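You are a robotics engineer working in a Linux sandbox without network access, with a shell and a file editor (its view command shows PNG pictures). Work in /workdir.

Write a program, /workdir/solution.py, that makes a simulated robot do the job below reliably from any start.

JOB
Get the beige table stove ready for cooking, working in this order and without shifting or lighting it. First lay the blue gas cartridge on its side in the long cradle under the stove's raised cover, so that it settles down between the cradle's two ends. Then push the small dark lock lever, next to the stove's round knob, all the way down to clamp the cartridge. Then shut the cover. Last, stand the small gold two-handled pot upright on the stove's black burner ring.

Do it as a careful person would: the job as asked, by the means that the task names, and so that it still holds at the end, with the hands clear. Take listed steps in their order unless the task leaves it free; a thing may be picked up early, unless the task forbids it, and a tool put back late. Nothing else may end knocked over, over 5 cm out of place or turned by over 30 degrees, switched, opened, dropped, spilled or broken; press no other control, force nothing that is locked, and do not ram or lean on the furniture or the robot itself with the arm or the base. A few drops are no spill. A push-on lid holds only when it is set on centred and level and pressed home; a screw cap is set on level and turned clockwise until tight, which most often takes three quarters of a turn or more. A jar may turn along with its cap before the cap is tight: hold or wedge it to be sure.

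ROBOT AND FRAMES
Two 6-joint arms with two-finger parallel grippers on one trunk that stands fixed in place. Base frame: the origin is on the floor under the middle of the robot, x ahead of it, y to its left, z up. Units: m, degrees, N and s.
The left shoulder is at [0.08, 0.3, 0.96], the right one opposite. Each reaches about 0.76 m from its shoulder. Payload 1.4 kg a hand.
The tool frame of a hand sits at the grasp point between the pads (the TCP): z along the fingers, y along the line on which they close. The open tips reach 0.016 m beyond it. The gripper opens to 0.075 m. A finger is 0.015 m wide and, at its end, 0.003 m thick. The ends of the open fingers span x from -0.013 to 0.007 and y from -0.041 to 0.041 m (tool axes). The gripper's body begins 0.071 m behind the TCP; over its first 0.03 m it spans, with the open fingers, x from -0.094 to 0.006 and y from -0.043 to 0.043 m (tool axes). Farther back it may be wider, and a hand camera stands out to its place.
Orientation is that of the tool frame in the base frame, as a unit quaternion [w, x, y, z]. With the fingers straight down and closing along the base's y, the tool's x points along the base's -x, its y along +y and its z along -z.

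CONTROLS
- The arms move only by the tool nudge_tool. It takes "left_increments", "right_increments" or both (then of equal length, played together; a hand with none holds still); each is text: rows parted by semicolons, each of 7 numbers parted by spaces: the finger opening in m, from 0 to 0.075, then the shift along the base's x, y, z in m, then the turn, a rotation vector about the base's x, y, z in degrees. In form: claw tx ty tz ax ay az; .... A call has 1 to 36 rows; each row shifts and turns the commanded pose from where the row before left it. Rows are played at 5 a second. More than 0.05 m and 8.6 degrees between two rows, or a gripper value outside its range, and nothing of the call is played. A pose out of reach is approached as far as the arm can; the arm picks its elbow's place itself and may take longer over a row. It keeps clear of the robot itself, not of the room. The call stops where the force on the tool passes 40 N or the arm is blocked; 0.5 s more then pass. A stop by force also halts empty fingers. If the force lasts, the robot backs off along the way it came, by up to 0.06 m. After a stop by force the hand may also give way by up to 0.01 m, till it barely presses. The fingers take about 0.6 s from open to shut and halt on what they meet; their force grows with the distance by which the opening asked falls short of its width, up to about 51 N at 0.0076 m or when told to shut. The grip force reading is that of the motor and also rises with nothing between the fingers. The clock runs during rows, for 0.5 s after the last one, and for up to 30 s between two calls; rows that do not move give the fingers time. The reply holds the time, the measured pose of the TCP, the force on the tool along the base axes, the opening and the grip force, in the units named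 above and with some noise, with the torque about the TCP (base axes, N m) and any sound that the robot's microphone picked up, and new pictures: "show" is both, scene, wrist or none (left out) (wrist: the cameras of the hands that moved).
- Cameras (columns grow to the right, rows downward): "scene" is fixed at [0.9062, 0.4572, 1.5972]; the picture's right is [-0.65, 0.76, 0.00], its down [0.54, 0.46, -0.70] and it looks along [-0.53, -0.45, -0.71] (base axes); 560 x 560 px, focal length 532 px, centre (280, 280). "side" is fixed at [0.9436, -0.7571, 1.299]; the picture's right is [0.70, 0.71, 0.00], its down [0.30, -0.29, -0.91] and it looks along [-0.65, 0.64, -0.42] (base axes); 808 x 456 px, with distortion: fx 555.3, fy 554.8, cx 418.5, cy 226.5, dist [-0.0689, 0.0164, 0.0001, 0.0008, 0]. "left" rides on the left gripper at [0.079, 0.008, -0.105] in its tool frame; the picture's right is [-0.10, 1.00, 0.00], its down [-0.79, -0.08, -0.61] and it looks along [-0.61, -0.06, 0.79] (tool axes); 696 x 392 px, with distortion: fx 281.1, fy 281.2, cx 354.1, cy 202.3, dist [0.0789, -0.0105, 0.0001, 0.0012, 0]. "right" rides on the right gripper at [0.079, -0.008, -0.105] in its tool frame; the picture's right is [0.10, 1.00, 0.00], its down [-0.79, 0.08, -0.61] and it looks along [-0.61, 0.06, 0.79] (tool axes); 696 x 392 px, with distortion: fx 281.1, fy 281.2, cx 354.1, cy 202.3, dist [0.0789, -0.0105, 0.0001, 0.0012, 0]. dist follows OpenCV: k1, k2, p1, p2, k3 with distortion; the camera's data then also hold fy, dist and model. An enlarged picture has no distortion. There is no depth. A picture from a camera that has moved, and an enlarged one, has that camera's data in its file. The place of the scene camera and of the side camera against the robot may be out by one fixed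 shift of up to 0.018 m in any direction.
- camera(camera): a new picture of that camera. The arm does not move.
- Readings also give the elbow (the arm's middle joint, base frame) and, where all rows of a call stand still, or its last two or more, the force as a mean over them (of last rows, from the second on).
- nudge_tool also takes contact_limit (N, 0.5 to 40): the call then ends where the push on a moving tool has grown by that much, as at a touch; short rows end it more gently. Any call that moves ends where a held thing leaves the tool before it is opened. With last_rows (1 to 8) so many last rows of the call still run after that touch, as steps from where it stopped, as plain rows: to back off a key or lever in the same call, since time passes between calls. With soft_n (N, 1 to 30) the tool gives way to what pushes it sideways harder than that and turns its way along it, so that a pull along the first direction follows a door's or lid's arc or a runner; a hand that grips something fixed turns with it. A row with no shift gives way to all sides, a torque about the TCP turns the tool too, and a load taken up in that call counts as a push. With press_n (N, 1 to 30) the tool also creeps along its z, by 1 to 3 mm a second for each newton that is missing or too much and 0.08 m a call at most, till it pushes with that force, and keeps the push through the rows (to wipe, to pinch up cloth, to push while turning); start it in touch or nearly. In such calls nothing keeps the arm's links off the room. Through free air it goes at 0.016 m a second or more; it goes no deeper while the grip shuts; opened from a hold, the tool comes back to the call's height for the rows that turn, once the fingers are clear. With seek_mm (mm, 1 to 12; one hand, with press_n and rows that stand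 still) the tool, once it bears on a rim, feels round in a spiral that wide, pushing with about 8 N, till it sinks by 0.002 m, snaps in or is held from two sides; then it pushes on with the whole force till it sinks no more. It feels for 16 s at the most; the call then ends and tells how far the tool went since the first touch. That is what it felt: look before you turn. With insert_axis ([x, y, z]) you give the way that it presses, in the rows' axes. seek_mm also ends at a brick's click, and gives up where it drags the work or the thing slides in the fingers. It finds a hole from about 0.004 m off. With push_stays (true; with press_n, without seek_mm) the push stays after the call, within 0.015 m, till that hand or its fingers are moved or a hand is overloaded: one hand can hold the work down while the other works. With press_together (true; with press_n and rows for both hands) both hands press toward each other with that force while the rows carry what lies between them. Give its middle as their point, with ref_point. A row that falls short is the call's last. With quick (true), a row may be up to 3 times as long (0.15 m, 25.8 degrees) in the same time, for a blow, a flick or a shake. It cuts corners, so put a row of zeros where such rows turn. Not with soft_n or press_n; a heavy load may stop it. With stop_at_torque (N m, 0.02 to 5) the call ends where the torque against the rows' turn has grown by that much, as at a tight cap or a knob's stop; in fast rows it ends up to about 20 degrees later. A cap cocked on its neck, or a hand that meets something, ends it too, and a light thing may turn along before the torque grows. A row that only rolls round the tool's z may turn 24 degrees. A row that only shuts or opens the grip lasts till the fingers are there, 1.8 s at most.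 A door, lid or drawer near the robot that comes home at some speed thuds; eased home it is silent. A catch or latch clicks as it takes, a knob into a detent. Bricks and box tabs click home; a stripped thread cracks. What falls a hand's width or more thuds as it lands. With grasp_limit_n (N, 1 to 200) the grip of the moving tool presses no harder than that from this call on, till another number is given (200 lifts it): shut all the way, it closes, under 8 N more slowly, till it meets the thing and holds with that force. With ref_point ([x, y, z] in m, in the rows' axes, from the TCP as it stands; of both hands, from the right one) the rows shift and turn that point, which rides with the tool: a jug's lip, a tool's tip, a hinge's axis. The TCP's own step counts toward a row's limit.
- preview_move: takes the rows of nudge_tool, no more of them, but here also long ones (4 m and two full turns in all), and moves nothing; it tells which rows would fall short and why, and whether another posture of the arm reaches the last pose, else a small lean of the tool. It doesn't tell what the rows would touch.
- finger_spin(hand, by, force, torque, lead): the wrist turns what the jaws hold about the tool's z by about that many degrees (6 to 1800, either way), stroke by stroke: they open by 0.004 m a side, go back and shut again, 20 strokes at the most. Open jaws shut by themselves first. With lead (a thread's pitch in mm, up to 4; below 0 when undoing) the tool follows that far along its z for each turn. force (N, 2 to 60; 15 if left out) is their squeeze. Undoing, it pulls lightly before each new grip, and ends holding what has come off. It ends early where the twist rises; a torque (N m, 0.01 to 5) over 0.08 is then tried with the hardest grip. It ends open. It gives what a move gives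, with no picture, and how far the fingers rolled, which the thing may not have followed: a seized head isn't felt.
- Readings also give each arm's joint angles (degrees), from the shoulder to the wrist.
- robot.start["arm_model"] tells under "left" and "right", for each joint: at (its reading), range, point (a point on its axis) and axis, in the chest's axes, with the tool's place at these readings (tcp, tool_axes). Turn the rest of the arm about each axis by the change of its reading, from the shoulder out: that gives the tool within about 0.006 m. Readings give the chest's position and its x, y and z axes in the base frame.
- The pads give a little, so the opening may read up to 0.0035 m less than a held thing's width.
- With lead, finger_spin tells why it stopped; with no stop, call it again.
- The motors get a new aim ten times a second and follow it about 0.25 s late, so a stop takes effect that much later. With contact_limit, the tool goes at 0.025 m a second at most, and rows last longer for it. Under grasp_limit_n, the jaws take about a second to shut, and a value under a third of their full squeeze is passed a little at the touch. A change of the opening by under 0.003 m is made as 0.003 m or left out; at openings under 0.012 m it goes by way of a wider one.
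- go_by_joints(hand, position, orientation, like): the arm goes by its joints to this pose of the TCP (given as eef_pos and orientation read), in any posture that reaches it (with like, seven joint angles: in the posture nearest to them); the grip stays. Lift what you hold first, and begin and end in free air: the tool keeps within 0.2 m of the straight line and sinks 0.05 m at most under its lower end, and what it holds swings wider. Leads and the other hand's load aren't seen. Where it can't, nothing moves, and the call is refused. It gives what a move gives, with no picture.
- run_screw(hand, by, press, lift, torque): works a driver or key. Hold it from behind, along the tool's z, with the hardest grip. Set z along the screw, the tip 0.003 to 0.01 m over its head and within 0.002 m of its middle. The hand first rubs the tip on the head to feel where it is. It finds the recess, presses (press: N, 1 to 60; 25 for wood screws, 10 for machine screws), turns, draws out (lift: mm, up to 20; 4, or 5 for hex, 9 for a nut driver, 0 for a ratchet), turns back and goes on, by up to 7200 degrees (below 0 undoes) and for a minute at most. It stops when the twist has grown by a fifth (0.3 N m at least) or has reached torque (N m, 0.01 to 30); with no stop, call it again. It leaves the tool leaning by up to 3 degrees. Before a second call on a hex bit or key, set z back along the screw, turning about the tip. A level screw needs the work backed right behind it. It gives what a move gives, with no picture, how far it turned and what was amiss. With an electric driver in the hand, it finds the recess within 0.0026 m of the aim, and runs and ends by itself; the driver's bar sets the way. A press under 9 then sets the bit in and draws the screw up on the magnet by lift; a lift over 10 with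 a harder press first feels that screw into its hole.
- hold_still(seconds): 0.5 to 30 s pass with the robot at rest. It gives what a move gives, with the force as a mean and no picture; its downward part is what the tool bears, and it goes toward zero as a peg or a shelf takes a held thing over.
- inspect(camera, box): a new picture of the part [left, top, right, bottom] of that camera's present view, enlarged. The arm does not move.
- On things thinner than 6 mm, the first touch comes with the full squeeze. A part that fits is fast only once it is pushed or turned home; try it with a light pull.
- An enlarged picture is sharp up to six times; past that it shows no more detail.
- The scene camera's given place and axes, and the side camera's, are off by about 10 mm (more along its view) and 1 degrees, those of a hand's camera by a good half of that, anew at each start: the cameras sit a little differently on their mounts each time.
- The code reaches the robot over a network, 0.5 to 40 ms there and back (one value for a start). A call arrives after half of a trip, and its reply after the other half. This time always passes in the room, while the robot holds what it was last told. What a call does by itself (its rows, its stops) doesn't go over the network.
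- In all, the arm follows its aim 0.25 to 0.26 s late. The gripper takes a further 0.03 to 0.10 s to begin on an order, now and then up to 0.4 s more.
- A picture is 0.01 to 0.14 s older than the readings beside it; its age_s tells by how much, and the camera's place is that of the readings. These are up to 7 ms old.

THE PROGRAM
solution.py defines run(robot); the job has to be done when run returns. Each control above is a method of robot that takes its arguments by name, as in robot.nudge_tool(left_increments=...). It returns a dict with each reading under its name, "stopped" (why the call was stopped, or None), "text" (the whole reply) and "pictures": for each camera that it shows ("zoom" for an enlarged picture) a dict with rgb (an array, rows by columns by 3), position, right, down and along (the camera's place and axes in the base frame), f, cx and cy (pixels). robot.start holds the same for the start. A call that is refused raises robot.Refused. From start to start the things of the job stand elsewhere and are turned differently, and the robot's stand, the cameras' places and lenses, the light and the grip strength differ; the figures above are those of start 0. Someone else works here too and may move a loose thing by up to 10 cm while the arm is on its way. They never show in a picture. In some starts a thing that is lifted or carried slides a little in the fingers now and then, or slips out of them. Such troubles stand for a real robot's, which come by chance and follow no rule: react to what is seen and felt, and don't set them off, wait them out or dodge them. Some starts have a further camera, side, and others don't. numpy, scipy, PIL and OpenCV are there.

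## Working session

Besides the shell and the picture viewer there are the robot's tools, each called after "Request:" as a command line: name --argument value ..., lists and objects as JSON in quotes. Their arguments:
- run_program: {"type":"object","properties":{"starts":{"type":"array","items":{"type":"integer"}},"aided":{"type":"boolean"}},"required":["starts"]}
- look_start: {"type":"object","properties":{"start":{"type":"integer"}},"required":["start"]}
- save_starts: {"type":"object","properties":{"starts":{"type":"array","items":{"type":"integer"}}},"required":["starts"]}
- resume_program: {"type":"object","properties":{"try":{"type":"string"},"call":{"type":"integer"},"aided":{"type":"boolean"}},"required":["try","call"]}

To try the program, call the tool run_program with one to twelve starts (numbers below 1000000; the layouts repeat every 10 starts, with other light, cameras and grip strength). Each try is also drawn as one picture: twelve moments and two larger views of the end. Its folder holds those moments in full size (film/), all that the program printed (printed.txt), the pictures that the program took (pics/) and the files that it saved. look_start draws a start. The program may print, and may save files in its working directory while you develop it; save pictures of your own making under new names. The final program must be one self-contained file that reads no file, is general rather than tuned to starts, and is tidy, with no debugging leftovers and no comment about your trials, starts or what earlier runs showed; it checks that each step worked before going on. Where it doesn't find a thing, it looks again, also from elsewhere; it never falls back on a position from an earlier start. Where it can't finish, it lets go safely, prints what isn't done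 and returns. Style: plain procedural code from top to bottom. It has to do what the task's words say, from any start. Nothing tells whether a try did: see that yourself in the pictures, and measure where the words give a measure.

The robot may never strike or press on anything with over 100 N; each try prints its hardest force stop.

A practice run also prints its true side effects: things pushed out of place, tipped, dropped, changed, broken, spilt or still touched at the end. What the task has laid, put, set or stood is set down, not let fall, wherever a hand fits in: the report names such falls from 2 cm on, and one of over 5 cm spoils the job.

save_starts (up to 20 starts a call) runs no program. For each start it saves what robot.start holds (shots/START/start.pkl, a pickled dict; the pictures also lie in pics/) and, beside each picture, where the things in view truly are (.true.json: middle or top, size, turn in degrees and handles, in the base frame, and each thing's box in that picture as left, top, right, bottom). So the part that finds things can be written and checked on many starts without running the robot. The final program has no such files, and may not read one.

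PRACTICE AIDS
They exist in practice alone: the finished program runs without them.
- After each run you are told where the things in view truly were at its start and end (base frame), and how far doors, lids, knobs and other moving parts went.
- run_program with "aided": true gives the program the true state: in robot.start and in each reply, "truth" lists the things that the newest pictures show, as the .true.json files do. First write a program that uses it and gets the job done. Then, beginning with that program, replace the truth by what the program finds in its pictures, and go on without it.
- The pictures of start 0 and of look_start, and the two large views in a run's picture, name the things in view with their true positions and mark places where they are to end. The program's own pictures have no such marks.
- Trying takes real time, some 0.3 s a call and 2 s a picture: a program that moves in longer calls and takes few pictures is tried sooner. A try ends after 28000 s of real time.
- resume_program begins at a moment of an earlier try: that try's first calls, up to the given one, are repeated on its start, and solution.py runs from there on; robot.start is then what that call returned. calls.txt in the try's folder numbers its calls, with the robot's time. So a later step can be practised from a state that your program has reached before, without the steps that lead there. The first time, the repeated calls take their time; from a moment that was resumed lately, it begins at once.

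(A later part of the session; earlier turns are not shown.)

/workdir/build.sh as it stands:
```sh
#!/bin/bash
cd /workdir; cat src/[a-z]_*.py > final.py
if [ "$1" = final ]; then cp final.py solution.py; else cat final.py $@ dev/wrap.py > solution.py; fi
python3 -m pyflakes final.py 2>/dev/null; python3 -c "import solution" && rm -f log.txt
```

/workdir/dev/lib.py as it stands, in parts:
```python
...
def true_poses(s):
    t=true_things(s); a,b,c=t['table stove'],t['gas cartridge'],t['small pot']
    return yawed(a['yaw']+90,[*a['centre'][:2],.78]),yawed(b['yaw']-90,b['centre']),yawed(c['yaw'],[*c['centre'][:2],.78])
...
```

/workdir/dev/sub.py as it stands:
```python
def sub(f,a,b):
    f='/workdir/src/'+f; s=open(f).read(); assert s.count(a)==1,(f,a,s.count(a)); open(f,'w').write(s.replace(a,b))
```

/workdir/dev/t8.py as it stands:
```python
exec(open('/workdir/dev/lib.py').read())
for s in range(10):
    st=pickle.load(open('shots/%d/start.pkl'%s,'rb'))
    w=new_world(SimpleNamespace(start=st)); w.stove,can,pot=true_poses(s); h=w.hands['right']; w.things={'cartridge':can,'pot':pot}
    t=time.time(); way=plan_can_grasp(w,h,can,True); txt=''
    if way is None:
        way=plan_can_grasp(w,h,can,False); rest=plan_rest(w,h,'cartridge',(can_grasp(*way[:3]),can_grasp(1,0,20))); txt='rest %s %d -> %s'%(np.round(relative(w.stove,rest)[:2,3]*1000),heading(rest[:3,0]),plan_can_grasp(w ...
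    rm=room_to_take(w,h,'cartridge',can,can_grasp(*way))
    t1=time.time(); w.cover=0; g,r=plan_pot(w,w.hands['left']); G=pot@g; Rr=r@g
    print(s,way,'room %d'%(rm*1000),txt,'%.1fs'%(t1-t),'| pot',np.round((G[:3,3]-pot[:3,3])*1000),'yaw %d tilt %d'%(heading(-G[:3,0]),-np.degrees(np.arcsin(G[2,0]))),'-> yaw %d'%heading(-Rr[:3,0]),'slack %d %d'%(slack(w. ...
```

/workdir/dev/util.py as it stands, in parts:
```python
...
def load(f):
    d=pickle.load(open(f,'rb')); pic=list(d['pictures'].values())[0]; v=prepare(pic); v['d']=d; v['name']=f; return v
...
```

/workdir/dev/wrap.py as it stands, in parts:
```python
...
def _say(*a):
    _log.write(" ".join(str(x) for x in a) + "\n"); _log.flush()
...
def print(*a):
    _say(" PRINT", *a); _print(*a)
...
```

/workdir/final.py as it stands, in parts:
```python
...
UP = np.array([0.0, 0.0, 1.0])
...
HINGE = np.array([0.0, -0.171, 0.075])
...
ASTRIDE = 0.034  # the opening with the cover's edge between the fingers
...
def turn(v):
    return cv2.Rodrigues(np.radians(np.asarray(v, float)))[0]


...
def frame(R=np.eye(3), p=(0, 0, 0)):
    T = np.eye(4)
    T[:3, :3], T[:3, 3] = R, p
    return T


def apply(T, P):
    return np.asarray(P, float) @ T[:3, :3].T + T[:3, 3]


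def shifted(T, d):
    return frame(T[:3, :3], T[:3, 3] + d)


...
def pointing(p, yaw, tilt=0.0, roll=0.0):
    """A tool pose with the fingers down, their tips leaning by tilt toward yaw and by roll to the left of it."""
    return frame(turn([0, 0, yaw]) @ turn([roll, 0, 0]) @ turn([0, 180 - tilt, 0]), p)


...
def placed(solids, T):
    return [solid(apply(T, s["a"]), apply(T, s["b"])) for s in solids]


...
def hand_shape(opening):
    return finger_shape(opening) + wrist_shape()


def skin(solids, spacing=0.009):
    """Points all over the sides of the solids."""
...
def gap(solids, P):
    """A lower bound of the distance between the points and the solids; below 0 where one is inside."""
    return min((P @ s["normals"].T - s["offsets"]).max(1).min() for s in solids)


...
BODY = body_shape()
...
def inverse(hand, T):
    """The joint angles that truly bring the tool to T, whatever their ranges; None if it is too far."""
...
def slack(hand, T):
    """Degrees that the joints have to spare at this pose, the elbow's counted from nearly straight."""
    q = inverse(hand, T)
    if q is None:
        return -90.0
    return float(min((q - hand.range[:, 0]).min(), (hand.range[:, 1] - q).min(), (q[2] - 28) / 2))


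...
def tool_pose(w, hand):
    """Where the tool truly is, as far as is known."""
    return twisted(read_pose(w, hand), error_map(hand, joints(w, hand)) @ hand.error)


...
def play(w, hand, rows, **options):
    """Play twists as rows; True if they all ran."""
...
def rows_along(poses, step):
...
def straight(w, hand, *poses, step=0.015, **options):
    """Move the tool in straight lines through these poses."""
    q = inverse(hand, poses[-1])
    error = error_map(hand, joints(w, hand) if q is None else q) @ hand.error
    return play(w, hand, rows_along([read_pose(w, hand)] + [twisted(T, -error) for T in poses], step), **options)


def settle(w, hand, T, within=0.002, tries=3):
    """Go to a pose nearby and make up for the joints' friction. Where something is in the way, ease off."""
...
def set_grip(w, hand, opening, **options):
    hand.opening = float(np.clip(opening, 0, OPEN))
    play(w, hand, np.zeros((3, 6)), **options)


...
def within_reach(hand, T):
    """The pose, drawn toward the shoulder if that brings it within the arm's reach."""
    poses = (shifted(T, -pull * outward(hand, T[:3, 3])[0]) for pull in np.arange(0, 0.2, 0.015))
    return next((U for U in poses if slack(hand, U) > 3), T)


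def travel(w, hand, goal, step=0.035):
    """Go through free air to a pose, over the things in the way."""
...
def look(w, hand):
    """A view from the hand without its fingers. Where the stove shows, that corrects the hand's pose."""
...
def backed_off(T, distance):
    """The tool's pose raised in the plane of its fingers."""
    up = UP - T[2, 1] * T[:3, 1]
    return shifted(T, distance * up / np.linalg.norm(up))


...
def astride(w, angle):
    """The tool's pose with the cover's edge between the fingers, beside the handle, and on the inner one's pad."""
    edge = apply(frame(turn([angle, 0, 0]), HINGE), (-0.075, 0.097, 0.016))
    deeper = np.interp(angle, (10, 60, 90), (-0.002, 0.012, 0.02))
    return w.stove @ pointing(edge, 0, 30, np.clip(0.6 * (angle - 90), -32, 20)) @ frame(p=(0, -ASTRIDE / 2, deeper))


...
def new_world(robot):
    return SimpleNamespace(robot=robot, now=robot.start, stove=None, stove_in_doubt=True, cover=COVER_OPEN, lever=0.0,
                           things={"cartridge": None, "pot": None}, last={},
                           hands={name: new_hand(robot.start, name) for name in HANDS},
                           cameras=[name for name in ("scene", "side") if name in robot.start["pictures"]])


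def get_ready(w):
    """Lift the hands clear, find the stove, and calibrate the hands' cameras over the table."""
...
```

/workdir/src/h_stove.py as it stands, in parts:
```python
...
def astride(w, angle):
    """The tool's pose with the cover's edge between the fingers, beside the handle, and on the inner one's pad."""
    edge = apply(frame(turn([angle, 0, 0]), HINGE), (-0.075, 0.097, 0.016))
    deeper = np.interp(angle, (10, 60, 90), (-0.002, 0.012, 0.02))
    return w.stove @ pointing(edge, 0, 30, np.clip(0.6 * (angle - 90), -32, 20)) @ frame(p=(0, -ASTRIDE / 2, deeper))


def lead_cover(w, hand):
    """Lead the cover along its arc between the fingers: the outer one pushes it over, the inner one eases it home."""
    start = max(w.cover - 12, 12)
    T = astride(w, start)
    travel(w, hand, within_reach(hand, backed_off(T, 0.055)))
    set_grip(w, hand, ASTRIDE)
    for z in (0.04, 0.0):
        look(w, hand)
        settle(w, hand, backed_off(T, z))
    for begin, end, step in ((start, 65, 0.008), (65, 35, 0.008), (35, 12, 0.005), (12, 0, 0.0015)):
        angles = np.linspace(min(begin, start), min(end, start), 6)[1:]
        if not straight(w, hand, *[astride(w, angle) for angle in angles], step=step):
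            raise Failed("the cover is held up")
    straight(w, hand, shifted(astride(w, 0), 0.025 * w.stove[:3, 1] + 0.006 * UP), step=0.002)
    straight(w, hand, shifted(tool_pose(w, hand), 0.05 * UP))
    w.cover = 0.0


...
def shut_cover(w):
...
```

Request:
run_program --starts '[34]' --aided true

```text
start 34: the program ran to its end; ended at 82 s after 48 calls; force stops 0; side effects: none; picture: runs/014_start34/film.png
truly, at the start (base frame, m): gas cartridge middle [0.559, -0.223, 0.813], turned 49.0 degrees; cartridge bay top [0.533, -0.065, 0.796], turned -90.0 degrees; cartridge lock lever middle [0.375, -0.034, 0.834], slid to 0.0 (shut 0.0, open 0.028); cartridge cover middle [0.522, -0.153, 0.891], turned to 115.0 degrees (shut 0.0, open 115.0); small pot middle [0.516, 0.417, 0.818], turned -3.0 degrees; table stove ring top [0.522, 0.1, 0.895], turned -90.0 degrees; table stove knob middle [0.378, -0.08, 0.822], turned to 0.0 degrees (shut 0.0, open 150.0); table stove gas inlet middle [0.426, -0.065, 0.829], slid to -0.0 (shut 0.0, open 0.009); table stove middle [0.522, 0.052, 0.837], turned -90.0 degrees; cartridge clamp plate middle [0.644, -0.065, 0.825], slid to 0.0 (shut 0.0, open 0.028); lettuce leaf middle [0.74, -0.33, 0.79], turned -10.0 degrees; steel rice bowl middle [0.695, 0.485, 0.808], turned -90.0 degrees; basket middle [0.74, -0.385, 0.8], turned -90.0 degrees; lettuce leaf middle [0.741, -0.435, 0.787], turned -10.0 degrees; chilli pouch middle [0.73, -0.14, 0.79], turned 0.0 degrees; kelp pouch middle [0.73, -0.14, 0.783], turned 0.0 degrees
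truly, at the end (base frame, m): gas cartridge middle [0.559, -0.223, 0.813], turned 49.0 degrees; cartridge bay top [0.533, -0.065, 0.796], turned -90.0 degrees; cartridge lock lever middle [0.375, -0.034, 0.834], slid to 0.0 (shut 0.0, open 0.028); cartridge cover middle [0.522, -0.072, 0.87], turned to -0.0 degrees (shut 0.0, open 115.0); small pot middle [0.516, 0.417, 0.818], turned -3.0 degrees; table stove ring top [0.522, 0.1, 0.895], turned -90.0 degrees; table stove knob middle [0.378, -0.08, 0.822], turned to 0.0 degrees (shut 0.0, open 150.0); table stove gas inlet middle [0.426, -0.065, 0.829], slid to -0.0 (shut 0.0, open 0.009); floor fan vanes middle [0.112, -0.686, 0.99], turned to 0.0 degrees (shut 0.0, open 180.0); table stove middle [0.522, 0.053, 0.837], turned -90.0 degrees
truly, parts that move: cartridge lock lever slides from 0 (shut) to 28 (open) mm: 0 at the start, 0 to 0 on the way, 0 at the end; cartridge cover turns from 0 (shut) to 115 (open) degrees: 115 at the start, -0 to 115 on the way, -0 at the end; table stove knob turns from 0 (shut) to 150 (open) degrees: 0 at the start, 0 to 0 on the way, 0 at the end; table stove gas inlet slides from 0 (shut) to 9 (open) mm: -0 at the start, -0 to -0 on the way, -0 at the end; cartridge clamp plate slides from 0 (shut) to 28 (open) mm: 0 at the start, 0 to 0 on the way, 0 at the end; floor fan vanes turns from 0 (shut) to 180 (open) degrees: 0 at the start, 0 to 0 on the way, 0 at the end
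```

```bash
cd /workdir && grep -E "lead_cover\(straight|ANG" runs/014_start34/log.txt | sed -e 's/lead_cover(straight)//' | paste - - | cut -c1-190; ls runs/014_start34/pics | tail -12
```

```text
  t50.2 r  n6 d[0.8, 16.7, 11.6] -> [-65.7, -209.5, 155.2] h179.0 p-30.5 F[-4.3, -4.2, -1.0] w0.0346 g1	  ANG want 92 true 114.9 slack 34
  t51.6 r  n4 d[-0.1, 14.9, 3.4] -> [-65.5, -197.5, 160.3] h-177.6 p-29.9 F[-4.9, -4.5, -0.9] w0.0346 g1	  ANG want 84 true 106.5 slack 32
  t53.0 r  n4 d[-1.3, 15.7, 1.5] -> [-66.2, -179.7, 162.3] h-175.3 p-29.8 F[-2.9, -2.6, -0.9] w0.0346 g0	  ANG want 76 true 94.7 slack 29
  t54.5 r  n5 d[-2.1, 16.1, 0.9] -> [-67.1, -163.3, 163.1] h-171.6 p-28.7 F[-5.2, -4.5, -2.1] w0.0344 g0	  ANG want 65 true 83.9 slack 25
  t56.1 r  n5 d[-2.5, 15.9, -1.7] -> [-68.9, -146.9, 162.2] h-168.3 p-28.2 F[-3.4, -5.0, -2.7] w0.0344 g0	  ANG want 55 true 73.6 slack 21
  t57.6 r  n5 d[-2.1, 15.3, -5.5] -> [-72.6, -131.0, 155.9] h-165.5 p-25.9 F[0.2, 0.9, -0.2] w0.0344 g0	  ANG want 45 true 62.0 slack 16
  t59.0 r  n4 d[0.1, 13.9, -6.7] -> [-72.6, -116.7, 149.3] h-163.1 p-25.0 F[-1.6, -2.7, 1.1] w0.0344 g0	  ANG want 35 true 50.2 slack 11
  t60.1 r  n3 d[-0.8, 8.1, -7.8] -> [-73.8, -107.8, 141.7] h-163.1 p-25.1 F[-4.3, -5.0, -0.6] w0.0344 g0	  ANG want 28 true 40.1 slack 10
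  t61.3 r  n3 d[-0.5, 5.8, -7.5] -> [-74.8, -103.3, 133.6] h-163.0 p-24.9 F[-4.3, -6.6, -0.6] w0.0346 g1	  ANG want 22 true 21.0 slack 9
  t62.4 r  n3 d[-0.2, 6.0, -5.9] -> [-74.6, -96.2, 127.4] h-163.0 p-25.3 F[-9.0, -11.6, -2.4] w0.0346 g0	  ANG want 17 true 14.9 slack 9
  t64.0 r  n5 d[-1.0, 3.1, -6.5] -> [-76.3, -92.7, 120.4] h-162.8 p-25.3 F[-4.7, -7.4, -0.7] w0.0346 g0	  ANG want 12 true 9.7 slack 9
  t65.2 r  n3 d[0.3, 1.5, -4.0] -> [-76.0, -91.1, 116.2] h-163.3 p-25.0 F[-3.2, -5.5, -1.1] w0.0346 g0	  ANG want 9 true 6.9 slack 9
  t66.5 r  n4 d[0.0, 1.4, -4.7] -> [-74.4, -88.8, 114.3] h-163.1 p-25.3 F[0.8, 0.7, 1.2] w0.0346 g0	  ANG want 6 true 4.6 slack 9
  t68.1 r  n5 d[-1.6, -0.1, -6.1] -> [-75.1, -87.7, 106.2] h-163.1 p-25.3 F[2.4, 1.8, 1.0] w0.0344 g0 | heard: thud	  ANG want 4 true -0.0 slack 9
  t69.0 r  n2 d[-0.9, -0.4, -1.4] -> [-77.1, -89.3, 104.2] h-162.6 p-24.9 F[-0.5, -0.2, 0.8] w0.0346 g0	  ANG want 2 true 0.0 slack 9
  t70.5 r  n3 d[1.2, 1.8, -2.7] -> [-75.6, -88.9, 104.1] h-162.7 p-24.9 F[4.5, 6.9, 2.4] w0.0346 g0	  ANG want 0 true -0.0 slack 9
  t73.8 r  n14 d[-0.4, 26.4, 3.3] -> [-75.1, -73.0, 108.9] h-162.6 p-24.3 F[1.4, -0.7, 1.2] w0.0342 g0	  t74.6 r  n4 d[0.0, 0.0, 50.0] -> [-75.2, -73.0, 108.7] h-162.6 p-24.3 F[0.8, -0.4, 2.
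048_scene.json
048_scene.png
049_right.json
049_right.png
049_scene.json
049_scene.png
050_right.json
050_right.png
050_scene.json
050_scene.png
055_right.json
055_right.png
```

```bash
cd /workdir && cat > dev/t9.py <<'E'
exec(open('/workdir/dev/lib.py').read())
np.set_printoptions(suppress=True,linewidth=200)
for s in range(10):
    st=pickle.load(open('shots/%d/start.pkl'%s,'rb'))
    w=new_world(SimpleNamespace(start=st)); w.stove,can,pot=true_poses(s); h=w.hands['right']
    if s==0: print(h.range.T)
    T=astride(w,0); U=shifted(T,0.025*w.stove[:3,1]+0.006*UP); V=shifted(U,0.05*UP)
    print(s,w.stove[:2,3],[np.round(inverse(h,X)).astype(int).tolist() for X in (T,U,V)],[round(slack(h,X)) for X in (astride(w,103),backed_off(astride(w,103),0.055),astride(w,60),astride(w,35),T,U,V)])
E
python3 dev/t8.py >/dev/null; python3 dev/t9.py; grep "t74.6" runs/014_start34/log.txt | cut -c100-600
```

```text
[[-148.  -88.    2.  -88.    2. -118.]
 [ 173.  118.  175.   88.  178.  118.]]
0 [0.522 0.002] [[42, 44, 73, 58, 132, 31], [44, 49, 62, 66, 133, 34], [44, 48, 52, 76, 133, 34]] [39, 34, 30, 23, 22, 17, 12]
1 [0.422 0.052] [[56, 41, 78, 69, 132, 50], [57, 46, 67, 76, 132, 52], [57, 45, 57, 86, 132, 52]] [49, 44, 33, 16, 19, 12, 2]
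2 [0.472 0.002] [[46, 37, 85, 58, 133, 37], [48, 41, 76, 64, 133, 40], [48, 39, 67, 74, 133, 40]] [45, 40, 36, 27, 28, 24, 14]
3 [0.522 0.002] [[42, 44, 73, 58, 132, 31], [44, 49, 62, 66, 133, 34], [44, 48, 52, 76, 133, 34]] [39, 34, 30, 23, 22, 17, 12]
-0.4, 2.1] w0.0342 g0 | right hand out of reach, approached as far as the arm can: row 1 (row 1: joint 4 at its end (1 is at the shoulder); short by 0.011 m and 0.0 degrees)AttributeError: 'NoneType' object has no attribute 'rint'

The above exception was the direct cause of the following exception:

Traceback (most recent call last):
  File "/workdir/dev/t9.py", line 8, in <module>
    print(s,w.stove[:2,3],[np.round(inverse(h,X)).astype(int).tolist() for X in (T,U,V)],[round(slack(h,X)) for X in (astride(w,103),backed_off(astride(w,103),0.055),astride(w,60),astride(w,35),T,U,V)])
                           ~~~~~~~~^^^^^^^^^^^^^^
TypeError: loop of ufunc does not support argument 0 of type NoneType which has no callable rint method
```

```bash
cd /workdir && cat > dev/t9.py <<'E'
exec(open('/workdir/dev/lib.py').read())
np.set_printoptions(suppress=True,linewidth=200)
def astride(w, angle,tilt,x=-0.075,lim=-32):
    edge = apply(frame(turn([angle, 0, 0]), HINGE), (x, 0.097, 0.016))
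    deeper = np.interp(angle, (10, 60, 90), (-0.002, 0.012, 0.02))
    return w.stove @ pointing(edge, 0, tilt, np.clip(0.6 * (angle - 90), lim, 20)) @ frame(p=(0, -ASTRIDE / 2, deeper))
for tilt,lim in ((30,-32),(38,-32),(45,-32),(38,-26)):
  print(tilt,lim)
  for s in (0,1,4,5,6,7):
    st=pickle.load(open('shots/%d/start.pkl'%s,'rb'))
    w=new_world(SimpleNamespace(start=st)); w.stove,can,pot=true_poses(s); h=w.hands['right']
    A=lambda a: astride(w,a,tilt,lim=lim)
    T=A(0); U=shifted(T,0.025*w.stove[:3,1]+0.006*UP); V=shifted(U,0.05*UP)
    pts=skin(hand_shape(ASTRIDE)); body=placed(BODY,w.stove)
    print(s,w.stove[:2,3],[round(slack(h,X)) for X in (A(103),backed_off(A(103),0.055),A(60),A(35),T,U,V)],'gap',[round(1000*gap(body,apply(X,pts))) for X in (T,U)])
E
python3 dev/t9.py
```

```text
30 -32
0 [0.522 0.002] [39, 34, 30, 23, 22, 17, 12] gap [6, 2]
1 [0.422 0.052] [49, 44, 33, 16, 19, 12, 2] gap [6, 2]
4 [0.522 0.052] [38, 33, 25, 14, 12, 2, -90] gap [6, 2]
5 [0.522 0.002] [39, 34, 30, 23, 22, 17, 12] gap [6, 2]
6 [0.472 0.002] [45, 40, 36, 27, 28, 24, 14] gap [6, 2]
7 [0.472 0.002] [45, 40, 36, 27, 28, 24, 14] gap [6, 2]
38 -32
0 [0.522 0.002] [44, 39, 35, 29, 29, 24, 20] gap [6, 3]
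1 [0.422 0.052] [43, 47, 39, 26, 29, 22, 12] gap [6, 3]
4 [0.522 0.052] [42, 38, 30, 22, 20, 14, 9] gap [6, 3]
5 [0.522 0.002] [44, 39, 35, 29, 29, 24, 20] gap [6, 3]
6 [0.472 0.002] [49, 44, 40, 34, 34, 29, 26] gap [6, 3]
7 [0.472 0.002] [49, 44, 40, 34, 34, 30, 26] gap [6, 3]
45 -32
0 [0.522 0.002] [47, 43, 40, 34, 34, 30, 27] gap [6, 3]
1 [0.422 0.052] [37, 47, 43, 35, 33, 29, 22] gap [6, 3]
4 [0.522 0.052] [46, 41, 35, 28, 26, 21, 17] gap [6, 3]
5 [0.522 0.002] [47, 43, 40, 34, 34, 30, 27] gap [6, 3]
6 [0.472 0.002] [42, 48, 44, 38, 37, 34, 31] gap [6, 3]
7 [0.472 0.002] [42, 48, 44, 38, 37, 34, 31] gap [6, 3]
38 -26
0 [0.522 0.002] [44, 39, 35, 31, 31, 27, 24] gap [6, 5]
1 [0.422 0.052] [43, 47, 39, 32, 33, 28, 20] gap [6, 5]
4 [0.522 0.052] [42, 38, 30, 24, 24, 19, 14] gap [6, 5]
5 [0.522 0.002] [44, 39, 35, 31, 31, 27, 24] gap [6, 5]
6 [0.472 0.002] [49, 44, 40, 36, 36, 32, 29] gap [6, 5]
7 [0.472 0.002] [49, 44, 40, 36, 36, 32, 29] gap [6, 5]
```

```bash
cd /workdir && python3 - <<'E'
exec(open('dev/sub.py').read())
sub('h_stove.py','pointing(edge, 0, 30, np.clip','pointing(edge, 0, 40, np.clip')
sub('h_stove.py','(35, 12, 0.005), (12, 0, 0.0015))','(35, 12, 0.004), (12, 0, 0.0005))')
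E
cat > dev/cov.py <<'E'

def run(robot):
    w = new_world(robot)
    get_ready(w)
    shut_cover(w)
E
./build.sh dev/cov.py
```

```text
(no output)
```

Request:
run_program --starts '[34,21,33]' --aided true

```text
start 34: the program ran to its end; ended at 74 s after 39 calls; force stops 0; side effects: none; picture: runs/015_start34/film.png
truly, at the start (base frame, m): gas cartridge middle [0.559, -0.223, 0.813], turned 49.0 degrees; cartridge bay top [0.533, -0.065, 0.796], turned -90.0 degrees; cartridge lock lever middle [0.375, -0.034, 0.834], slid to 0.0 (shut 0.0, open 0.028); cartridge cover middle [0.522, -0.153, 0.891], turned to 115.0 degrees (shut 0.0, open 115.0); small pot middle [0.516, 0.417, 0.818], turned -3.0 degrees; table stove ring top [0.522, 0.1, 0.895], turned -90.0 degrees; table stove knob middle [0.378, -0.08, 0.822], turned to 0.0 degrees (shut 0.0, open 150.0); table stove gas inlet middle [0.426, -0.065, 0.829], slid to -0.0 (shut 0.0, open 0.009); table stove middle [0.522, 0.052, 0.837], turned -90.0 degrees; cartridge clamp plate middle [0.644, -0.065, 0.825], slid to 0.0 (shut 0.0, open 0.028); lettuce leaf middle [0.74, -0.33, 0.79], turned -10.0 degrees; steel rice bowl middle [0.695, 0.485, 0.808], turned -90.0 degrees; basket middle [0.74, -0.385, 0.8], turned -90.0 degrees; lettuce leaf middle [0.741, -0.435, 0.787], turned -10.0 degrees; chilli pouch middle [0.73, -0.14, 0.79], turned 0.0 degrees; kelp pouch middle [0.73, -0.14, 0.783], turned 0.0 degrees
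truly, at the end (base frame, m): gas cartridge middle [0.559, -0.223, 0.813], turned 49.0 degrees; cartridge bay top [0.533, -0.065, 0.796], turned -90.0 degrees; cartridge lock lever middle [0.375, -0.034, 0.834], slid to 0.0 (shut 0.0, open 0.028); cartridge cover middle [0.522, -0.072, 0.87], turned to -0.0 degrees (shut 0.0, open 115.0); small pot middle [0.516, 0.417, 0.818], turned -3.0 degrees; table stove ring top [0.522, 0.1, 0.895], turned -90.0 degrees; table stove knob middle [0.378, -0.08, 0.822], turned to 0.0 degrees (shut 0.0, open 150.0); table stove gas inlet middle [0.426, -0.065, 0.829], slid to -0.0 (shut 0.0, open 0.009); floor fan vanes middle [0.112, -0.686, 0.99], turned to 0.0 degrees (shut 0.0, open 180.0); table stove middle [0.522, 0.052, 0.837], turned -90.0 degrees
truly, parts that move: cartridge lock lever slides from 0 (shut) to 28 (open) mm: 0 at the start, 0 to 0 on the way, 0 at the end; cartridge cover turns from 0 (shut) to 115 (open) degrees: 115 at the start, -0 to 115 on the way, -0 at the end; table stove knob turns from 0 (shut) to 150 (open) degrees: 0 at the start, 0 to 0 on the way, 0 at the end; table stove gas inlet slides from 0 (shut) to 9 (open) mm: -0 at the start, -0 to -0 on the way, -0 at the end; cartridge clamp plate slides from 0 (shut) to 28 (open) mm: 0 at the start, 0 to 0 on the way, 0 at the end; floor fan vanes turns from 0 (shut) to 180 (open) degrees: 0 at the start, 0 to 0 on the way, 0 at the end

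start 21: the program ran to its end; ended at 74 s after 39 calls; force stops 0; side effects: none; picture: runs/015_start21/film.png
truly, at the start (base frame, m): gas cartridge middle [0.452, -0.247, 0.813], turned -101.0 degrees; cartridge bay top [0.433, -0.065, 0.796], turned -90.0 degrees; cartridge lock lever middle [0.275, -0.034, 0.834], slid to 0.0 (shut 0.0, open 0.028); cartridge cover middle [0.422, -0.153, 0.891], turned to 115.0 degrees (shut 0.0, open 115.0); small pot middle [0.396, 0.389, 0.818], turned -15.0 degrees; table stove ring top [0.422, 0.1, 0.895], turned -90.0 degrees; table stove middle [0.422, 0.052, 0.837], turned -90.0 degrees; table stove gas inlet middle [0.326, -0.065, 0.829], slid to -0.0 (shut 0.0, open 0.009); lettuce leaf middle [0.64, -0.33, 0.79], turned -10.0 degrees; table stove knob middle [0.278, -0.08, 0.822], turned to 0.0 degrees (shut 0.0, open 150.0); basket middle [0.64, -0.385, 0.8], turned -90.0 degrees; cartridge clamp plate middle [0.544, -0.065, 0.825], slid to 0.0 (shut 0.0, open 0.028); steel rice bowl middle [0.595, 0.485, 0.808], turned -90.0 degrees; lettuce leaf middle [0.641, -0.435, 0.787], turned -10.0 degrees; chilli pouch middle [0.63, -0.14, 0.79], turned 0.0 degrees; kelp pouch middle [0.63, -0.14, 0.783], turned 0.0 degrees
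truly, at the end (base frame, m): gas cartridge middle [0.452, -0.247, 0.813], turned -101.0 degrees; cartridge lock lever middle [0.275, -0.034, 0.834], slid to 0.0 (shut 0.0, open 0.028); cartridge cover middle [0.422, -0.072, 0.87], turned to -0.0 degrees (shut 0.0, open 115.0); small pot middle [0.396, 0.389, 0.818], turned -15.0 degrees; table stove ring top [0.422, 0.1, 0.895], turned -90.0 degrees; table stove middle [0.422, 0.052, 0.837], turned -90.0 degrees; steel rice bowl middle [0.595, 0.485, 0.808], turned -90.0 degrees; floor fan vanes middle [0.012, -0.686, 0.99], turned to 0.0 degrees (shut 0.0, open 180.0); cartridge clamp plate middle [0.544, -0.065, 0.825], slid to 0.0 (shut 0.0, open 0.028); lettuce leaf middle [0.64, -0.33, 0.79], turned -10.0 degrees
truly, parts that move: cartridge lock lever slides from 0 (shut) to 28 (open) mm: 0 at the start, 0 to 0 on the way, 0 at the end; cartridge cover turns from 0 (shut) to 115 (open) degrees: 115 at the start, -0 to 115 on the way, -0 at the end; table stove gas inlet slides from 0 (shut) to 9 (open) mm: -0 at the start, -0 to -0 on the way, -0 at the end; table stove knob turns from 0 (shut) to 150 (open) degrees: 0 at the start, 0 to 0 on the way, 0 at the end; cartridge clamp plate slides from 0 (shut) to 28 (open) mm: 0 at the start, 0 to 0 on the way, 0 at the end; floor fan vanes turns from 0 (shut) to 180 (open) degrees: 0 at the start, 0 to 0 on the way, 0 at the end

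start 33: the program ran to its end; ended at 77 s after 39 calls; force stops 0; side effects: none; picture: runs/015_start33/film.png
truly, at the start (base frame, m): gas cartridge middle [0.525, -0.275, 0.813], turned -48.0 degrees; cartridge bay top [0.533, -0.115, 0.796], turned -90.0 degrees; cartridge lock lever middle [0.375, -0.084, 0.834], slid to 0.0 (shut 0.0, open 0.028); cartridge cover middle [0.522, -0.203, 0.891], turned to 115.0 degrees (shut 0.0, open 115.0); small pot middle [0.489, 0.442, 0.818], turned 159.0 degrees; table stove ring top [0.522, 0.05, 0.895], turned -90.0 degrees; table stove knob middle [0.378, -0.13, 0.822], turned to 0.0 degrees (shut 0.0, open 150.0); table stove gas inlet middle [0.426, -0.115, 0.829], slid to -0.0 (shut 0.0, open 0.009); table stove middle [0.522, 0.002, 0.837], turned -90.0 degrees; cartridge clamp plate middle [0.644, -0.115, 0.825], slid to 0.0 (shut 0.0, open 0.028); steel rice bowl middle [0.695, 0.435, 0.808], turned -90.0 degrees; lettuce leaf middle [0.74, -0.38, 0.79], turned -10.0 degrees; chilli pouch middle [0.73, -0.19, 0.79], turned 0.0 degrees; kelp pouch middle [0.73, -0.19, 0.783], turned 0.0 degrees; basket middle [0.74, -0.435, 0.8], turned -90.0 degrees; rice measure middle [0.69, 0.57, 0.815], turned -90.0 degrees
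truly, at the end (base frame, m): gas cartridge middle [0.525, -0.275, 0.813], turned -48.0 degrees; cartridge lock lever middle [0.375, -0.084, 0.834], slid to 0.0 (shut 0.0, open 0.028); cartridge cover middle [0.522, -0.122, 0.87], turned to -0.0 degrees (shut 0.0, open 115.0); small pot middle [0.489, 0.442, 0.818], turned 159.0 degrees; table stove ring top [0.522, 0.05, 0.895], turned -90.0 degrees; table stove knob middle [0.378, -0.13, 0.822], turned to 0.0 degrees (shut 0.0, open 150.0); table stove gas inlet middle [0.426, -0.115, 0.829], slid to -0.0 (shut 0.0, open 0.009); floor fan vanes middle [0.112, -0.736, 0.99], turned to 0.0 degrees (shut 0.0, open 180.0)
truly, parts that move: cartridge lock lever slides from 0 (shut) to 28 (open) mm: 0 at the start, 0 to 0 on the way, 0 at the end; cartridge cover turns from 0 (shut) to 115 (open) degrees: 115 at the start, -0 to 115 on the way, -0 at the end; table stove knob turns from 0 (shut) to 150 (open) degrees: 0 at the start, 0 to 0 on the way, 0 at the end; table stove gas inlet slides from 0 (shut) to 9 (open) mm: -0 at the start, -0 to -0 on the way, -0 at the end; cartridge clamp plate slides from 0 (shut) to 28 (open) mm: 0 at the start, 0 to 0 on the way, 0 at the end; floor fan vanes turns from 0 (shut) to 180 (open) degrees: 0 at the start, 0 to 0 on the way, 0 at the end
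```

```bash
cd /workdir && for r in runs/015_*; do echo == $r; grep -E "lead_cover\(straight" $r/log.txt | sed -e 's/lead_cover(straight)//' | tail -6| cut -c1-150; done
```

```text
== runs/015_start21
  t47.5 r  n10 d[-3.5, 61.0, 19.5] -> [-64.6, -165.8, 166.8] h-167.6 p-39.3 F[-3.2, -6.5, -1.9] w0.0339 g0
  t50.1 r  n10 d[-7.6, 48.9, -16.7] -> [-72.0, -117.1, 149.6] h-156.4 p-32.7 F[-0.9, -3.9, -0.8] w0.0339 g0
  t52.6 r  n10 d[-4.1, 23.9, -28.8] -> [-75.8, -93.4, 121.3] h-156.2 p-32.9 F[-2.8, -8.5, 0.5] w0.0339 g0
  t62.9 r  n46 d[-0.5, 5.9, -20.0] -> [-74.2, -84.6, 102.7] h-156.0 p-33.5 F[-0.1, -0.6, 1.9] w0.0339 g0
  t65.8 r  n12 d[-2.3, 21.9, 4.7] -> [-78.0, -68.4, 106.6] h-155.5 p-32.3 F[-2.9, -9.2, 0.8] w0.0335 g0
  t67.2 r  n4 d[-0.1, -0.2, 50.0] -> [-78.1, -66.6, 146.3] h-155.1 p-32.0 F[0.5, -0.1, -1.3] w0.0339 g0
== runs/015_start33
  t51.2 r  n10 d[-5.2, 61.7, 16.3] -> [-68.0, -166.0, 161.2] h-168.4 p-38.3 F[-4.6, -4.6, -1.0] w0.0337 g0
  t53.7 r  n10 d[-4.6, 50.7, -12.5] -> [-70.8, -115.6, 150.4] h-156.5 p-32.9 F[-3.2, -4.4, -0.8] w0.0337 g0
  t56.3 r  n10 d[-5.1, 22.8, -29.9] -> [-76.5, -93.7, 120.6] h-155.8 p-32.6 F[-1.5, -4.2, 1.0] w0.0337 g0
  t66.3 r  n45 d[0.2, 6.2, -19.3] -> [-74.4, -84.8, 103.6] h-156.0 p-33.7 F[-1.2, -5.8, 1.8] w0.0337 g0 | heard: thud
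  t69.3 r  n12 d[-1.9, 22.6, 3.5] -> [-77.7, -67.2, 105.1] h-155.8 p-32.4 F[-3.0, -5.9, 0.1] w0.0337 g0
  t70.6 r  n4 d[-0.0, -0.0, 50.0] -> [-77.9, -66.2, 144.4] h-155.7 p-31.5 F[1.2, -0.1, -2.4] w0.0337 g0
== runs/015_start34
  t47.7 r  n10 d[-3.9, 60.4, 18.9] -> [-66.6, -165.0, 165.2] h-168.1 p-38.7 F[-1.7, -2.2, -0.1] w0.0346 g0
  t50.2 r  n10 d[-4.9, 48.6, -14.9] -> [-72.0, -116.5, 149.8] h-156.3 p-32.9 F[-3.4, -6.9, -1.3] w0.0344 g0
  t52.7 r  n10 d[-3.8, 23.4, -29.0] -> [-76.7, -93.0, 119.0] h-156.1 p-32.4 F[-3.5, -5.6, -0.4] w0.0346 g0
  t62.0 r  n41 d[0.4, 5.4, -17.7] -> [-74.6, -85.4, 105.3] h-156.3 p-33.5 F[0.7, -0.2, 1.9] w0.0344 g0
  t65.0 r  n12 d[-1.6, 22.9, 2.1] -> [-77.5, -71.6, 108.3] h-154.6 p-31.9 F[-7.6, -11.6, -0.3] w0.0344 g0
  t66.3 r  n4 d[-0.1, -0.1, 50.0] -> [-75.1, -67.8, 152.3] h-155.1 p-32.6 F[-6.7, -10.5, -2.5] w0.0344 g0
```

```bash
cd /workdir && cat > dev/cov.py <<'E'

def _ang(w):
    t = [x for x in (w.now.get("truth") or []) if x["name"] == "cartridge cover"]
    return t[0]["now"] if t else None
def lead_cover(w, hand):
    start = max(w.cover - 12, 12)
    T = astride(w, start)
    travel(w, hand, within_reach(hand, backed_off(T, 0.055)))
    set_grip(w, hand, ASTRIDE)
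    for z in (0.04, 0.0):
        look(w, hand)
        settle(w, hand, backed_off(T, z))
    for begin, end, step in ((start, 65, 0.008), (65, 35, 0.008), (35, 12, 0.004)):
        angles = np.linspace(min(begin, start), min(end, start), 6)[1:]
        straight(w, hand, *[astride(w, angle) for angle in angles], step=step, show="scene")
        _say("  ANG", _ang(w))
    rows = rows_along([tool_pose(w, hand)] + [astride(w, a) for a in (9, 6, 3, 0)], 0.0005)
    for i in range(0, len(rows), 4):
        play(w, hand, rows[i:i+4], show="scene")
        _say("  ANG", _ang(w))
    straight(w, hand, shifted(astride(w, 0), 0.025 * w.stove[:3, 1] + 0.006 * UP), step=0.002)
    straight(w, hand, shifted(tool_pose(w, hand), 0.05 * UP))
    w.cover = 0.0
def run(robot):
    w = new_world(robot)
    get_ready(w)
    shut_cover(w)
E
./build.sh dev/cov.py
```

```text
(no output)
```

Request:
run_program --starts '[33]' --aided true

```text
start 33: the program ran to its end; ended at 81 s after 49 calls; force stops 0; side effects: none; picture: runs/016_start33/film.png
truly, at the start (base frame, m): gas cartridge middle [0.525, -0.275, 0.813], turned -48.0 degrees; cartridge bay top [0.533, -0.115, 0.796], turned -90.0 degrees; cartridge lock lever middle [0.375, -0.084, 0.834], slid to 0.0 (shut 0.0, open 0.028); cartridge cover middle [0.522, -0.203, 0.891], turned to 115.0 degrees (shut 0.0, open 115.0); small pot middle [0.489, 0.442, 0.818], turned 159.0 degrees; table stove ring top [0.522, 0.05, 0.895], turned -90.0 degrees; table stove knob middle [0.378, -0.13, 0.822], turned to 0.0 degrees (shut 0.0, open 150.0); table stove gas inlet middle [0.426, -0.115, 0.829], slid to -0.0 (shut 0.0, open 0.009); table stove middle [0.522, 0.002, 0.837], turned -90.0 degrees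; cartridge clamp plate middle [0.644, -0.115, 0.825], slid to 0.0 (shut 0.0, open 0.028); steel rice bowl middle [0.695, 0.435, 0.808], turned -90.0 degrees; lettuce leaf middle [0.74, -0.38, 0.79], turned -10.0 degrees; chilli pouch middle [0.73, -0.19, 0.79], turned 0.0 degrees; kelp pouch middle [0.73, -0.19, 0.783], turned 0.0 degrees; basket middle [0.74, -0.435, 0.8], turned -90.0 degrees; rice measure middle [0.69, 0.57, 0.815], turned -90.0 degrees
truly, at the end (base frame, m): gas cartridge middle [0.525, -0.275, 0.813], turned -48.0 degrees; cartridge lock lever middle [0.375, -0.084, 0.834], slid to 0.0 (shut 0.0, open 0.028); cartridge cover middle [0.522, -0.122, 0.87], turned to -0.0 degrees (shut 0.0, open 115.0); small pot middle [0.489, 0.442, 0.818], turned 159.0 degrees; table stove ring top [0.522, 0.05, 0.895], turned -90.0 degrees; table stove knob middle [0.378, -0.13, 0.822], turned to 0.0 degrees (shut 0.0, open 150.0); table stove gas inlet middle [0.426, -0.115, 0.829], slid to -0.0 (shut 0.0, open 0.009); floor fan vanes middle [0.112, -0.736, 0.99], turned to 0.0 degrees (shut 0.0, open 180.0)
truly, parts that move: cartridge lock lever slides from 0 (shut) to 28 (open) mm: 0 at the start, 0 to 0 on the way, 0 at the end; cartridge cover turns from 0 (shut) to 115 (open) degrees: 115 at the start, -0 to 115 on the way, -0 at the end; table stove knob turns from 0 (shut) to 150 (open) degrees: 0 at the start, 0 to 0 on the way, 0 at the end; table stove gas inlet slides from 0 (shut) to 9 (open) mm: -0 at the start, -0 to -0 on the way, -0 at the end; cartridge clamp plate slides from 0 (shut) to 28 (open) mm: 0 at the start, 0 to 0 on the way, 0 at the end; floor fan vanes turns from 0 (shut) to 180 (open) degrees: 0 at the start, 0 to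 0 on the way, 0 at the end
```

```bash
cd /workdir && grep -B1 "ANG" runs/016_start33/log.txt | grep -v '^--' | sed -e 's/[a-z_]*([a-z_]*)//' | paste - - | cut -c1-150
```

```text
  t50.4 r  n10 d[-4.5, 60.9, 18.0] -> [-65.1, -165.5, 165.8] h-167.8 p-38.9 F[-1.1, -2.4, -0.5] w0.0337 g1	  ANG 87.0
  t53.0 r  n10 d[-7.4, 50.3, -17.1] -> [-71.5, -115.7, 149.9] h-156.4 p-32.4 F[-3.2, -6.5, -1.4] w0.0337 g0	  ANG 52.4
  t55.5 r  n10 d[-4.4, 22.9, -29.3] -> [-77.7, -94.0, 119.9] h-156.3 p-32.6 F[-5.4, -7.2, 0.2] w0.0337 g0	  ANG 13.2
  t56.9 r  n4 d[0.6, 1.1, -1.4] -> [-75.7, -89.5, 118.8] h-156.2 p-33.6 F[-1.2, -1.4, 0.3] w0.0337 g0	  ANG 9.6
  t58.2 r  n4 d[0.6, 1.1, -1.4] -> [-75.6, -88.9, 116.9] h-156.1 p-33.4 F[-3.3, -4.1, 1.0] w0.0337 g0	  ANG 8.5
  t59.6 r  n4 d[0.3, 0.8, -1.6] -> [-75.5, -88.8, 115.8] h-156.1 p-33.4 F[-1.4, -3.1, 0.4] w0.0337 g0	  ANG 7.8
  t60.9 r  n4 d[-0.0, 0.5, -1.8] -> [-75.0, -87.9, 114.8] h-156.2 p-33.6 F[-0.5, -0.8, 1.6] w0.0337 g0	  ANG 6.8
  t62.3 r  n4 d[-0.0, 0.5, -1.8] -> [-74.7, -87.4, 112.9] h-156.2 p-33.6 F[-0.4, -1.8, 1.9] w0.0337 g0	  ANG 5.8
  t63.6 r  n4 d[-0.0, 0.5, -1.8] -> [-74.6, -85.9, 111.7] h-156.1 p-33.8 F[0.4, -0.1, 1.2] w0.0337 g0	  ANG 4.2
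  t65.0 r  n4 d[-0.0, 0.4, -1.8] -> [-74.3, -85.5, 110.2] h-156.1 p-33.8 F[0.0, -1.1, 0.5] w0.0337 g0	  ANG 3.2
  t66.3 r  n4 d[-0.0, 0.4, -1.8] -> [-73.9, -84.7, 108.1] h-156.1 p-33.7 F[0.4, -1.0, 1.4] w0.0337 g0	  ANG 1.8
  t67.7 r  n4 d[-0.0, 0.4, -1.8] -> [-73.7, -84.7, 107.2] h-156.1 p-33.7 F[0.1, -0.3, 2.0] w0.0337 g0	  ANG 1.2
  t69.0 r  n4 d[-0.0, 0.4, -1.8] -> [-74.3, -84.3, 104.7] h-156.1 p-33.7 F[0.2, -0.2, 2.5] w0.0337 g0 | heard: thud	  ANG -0.0
  t70.2 r  n3 d[-0.0, 0.3, -1.4] -> [-73.8, -84.0, 103.3] h-156.1 p-33.7 F[-1.3, -0.8, 2.8] w0.0337 g0	  ANG -0.0
```

```bash
cd /workdir && ./build.sh && cat dev/sum.py
```

```text
import sys,glob,re
# summary of runs: events only
for d in sorted(glob.glob('/workdir/runs/%s_start*'%sys.argv[1]),key=lambda d:int(d.split('start')[-1])):
    L=open(d+'/log.txt').read().split('\n'); ev=[]
    for l in L:
        t=re.match(r'\s+t([\d.]+) ',l)
        if 'STOP' in l: ev.append('STOP@%s %s'%(t.group(1),l.split('):')[1][:26]))
        if 'heard' in l: ev.append('%s@%s'%(l.split('heard:')[1].strip()[:20],t.group(1)))
        if 'out of reach' in l: ev.append('reach@'+t.group(1))
        if re.match(r' = (follow|take|calibrate|can_in_cradle|pot_on_ring) False',l): ev.append(l[3:].replace(' False','!'))
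        if l.startswith(' = take True'): ev.append('take')
        if l.startswith(' = lever_depth') or l.startswith(' = cover_angle'): ev.append(l[3:].replace('_depth','').replace('_angle',''))
        if l.startswith(' PRINT'): ev.append('<'+l[7:].replace('Trouble: the ','')[:60]+'>')
        if 'roll_out(travel' in l: ev.append('rollout')
        if 'Failed' in l and 'raise' not in l or 'Error' in l: ev.append(l[:80])
    sc=lambda k:[float(x) for x in re.findall(r'#\d+ %s score ([\d.]+) seen (?:\d\d\d|[4-9]\d)'%k,'\n'.join(L))]
    print(d.split('/')[-1],'|',', '.join(ev),'| min',' '.join('%s %.2f'%(k[-5:],min(sc(k))) for k in ('calibrate','look','follow','check_grip','check_cradle','check_ring') if sc(k)))
```

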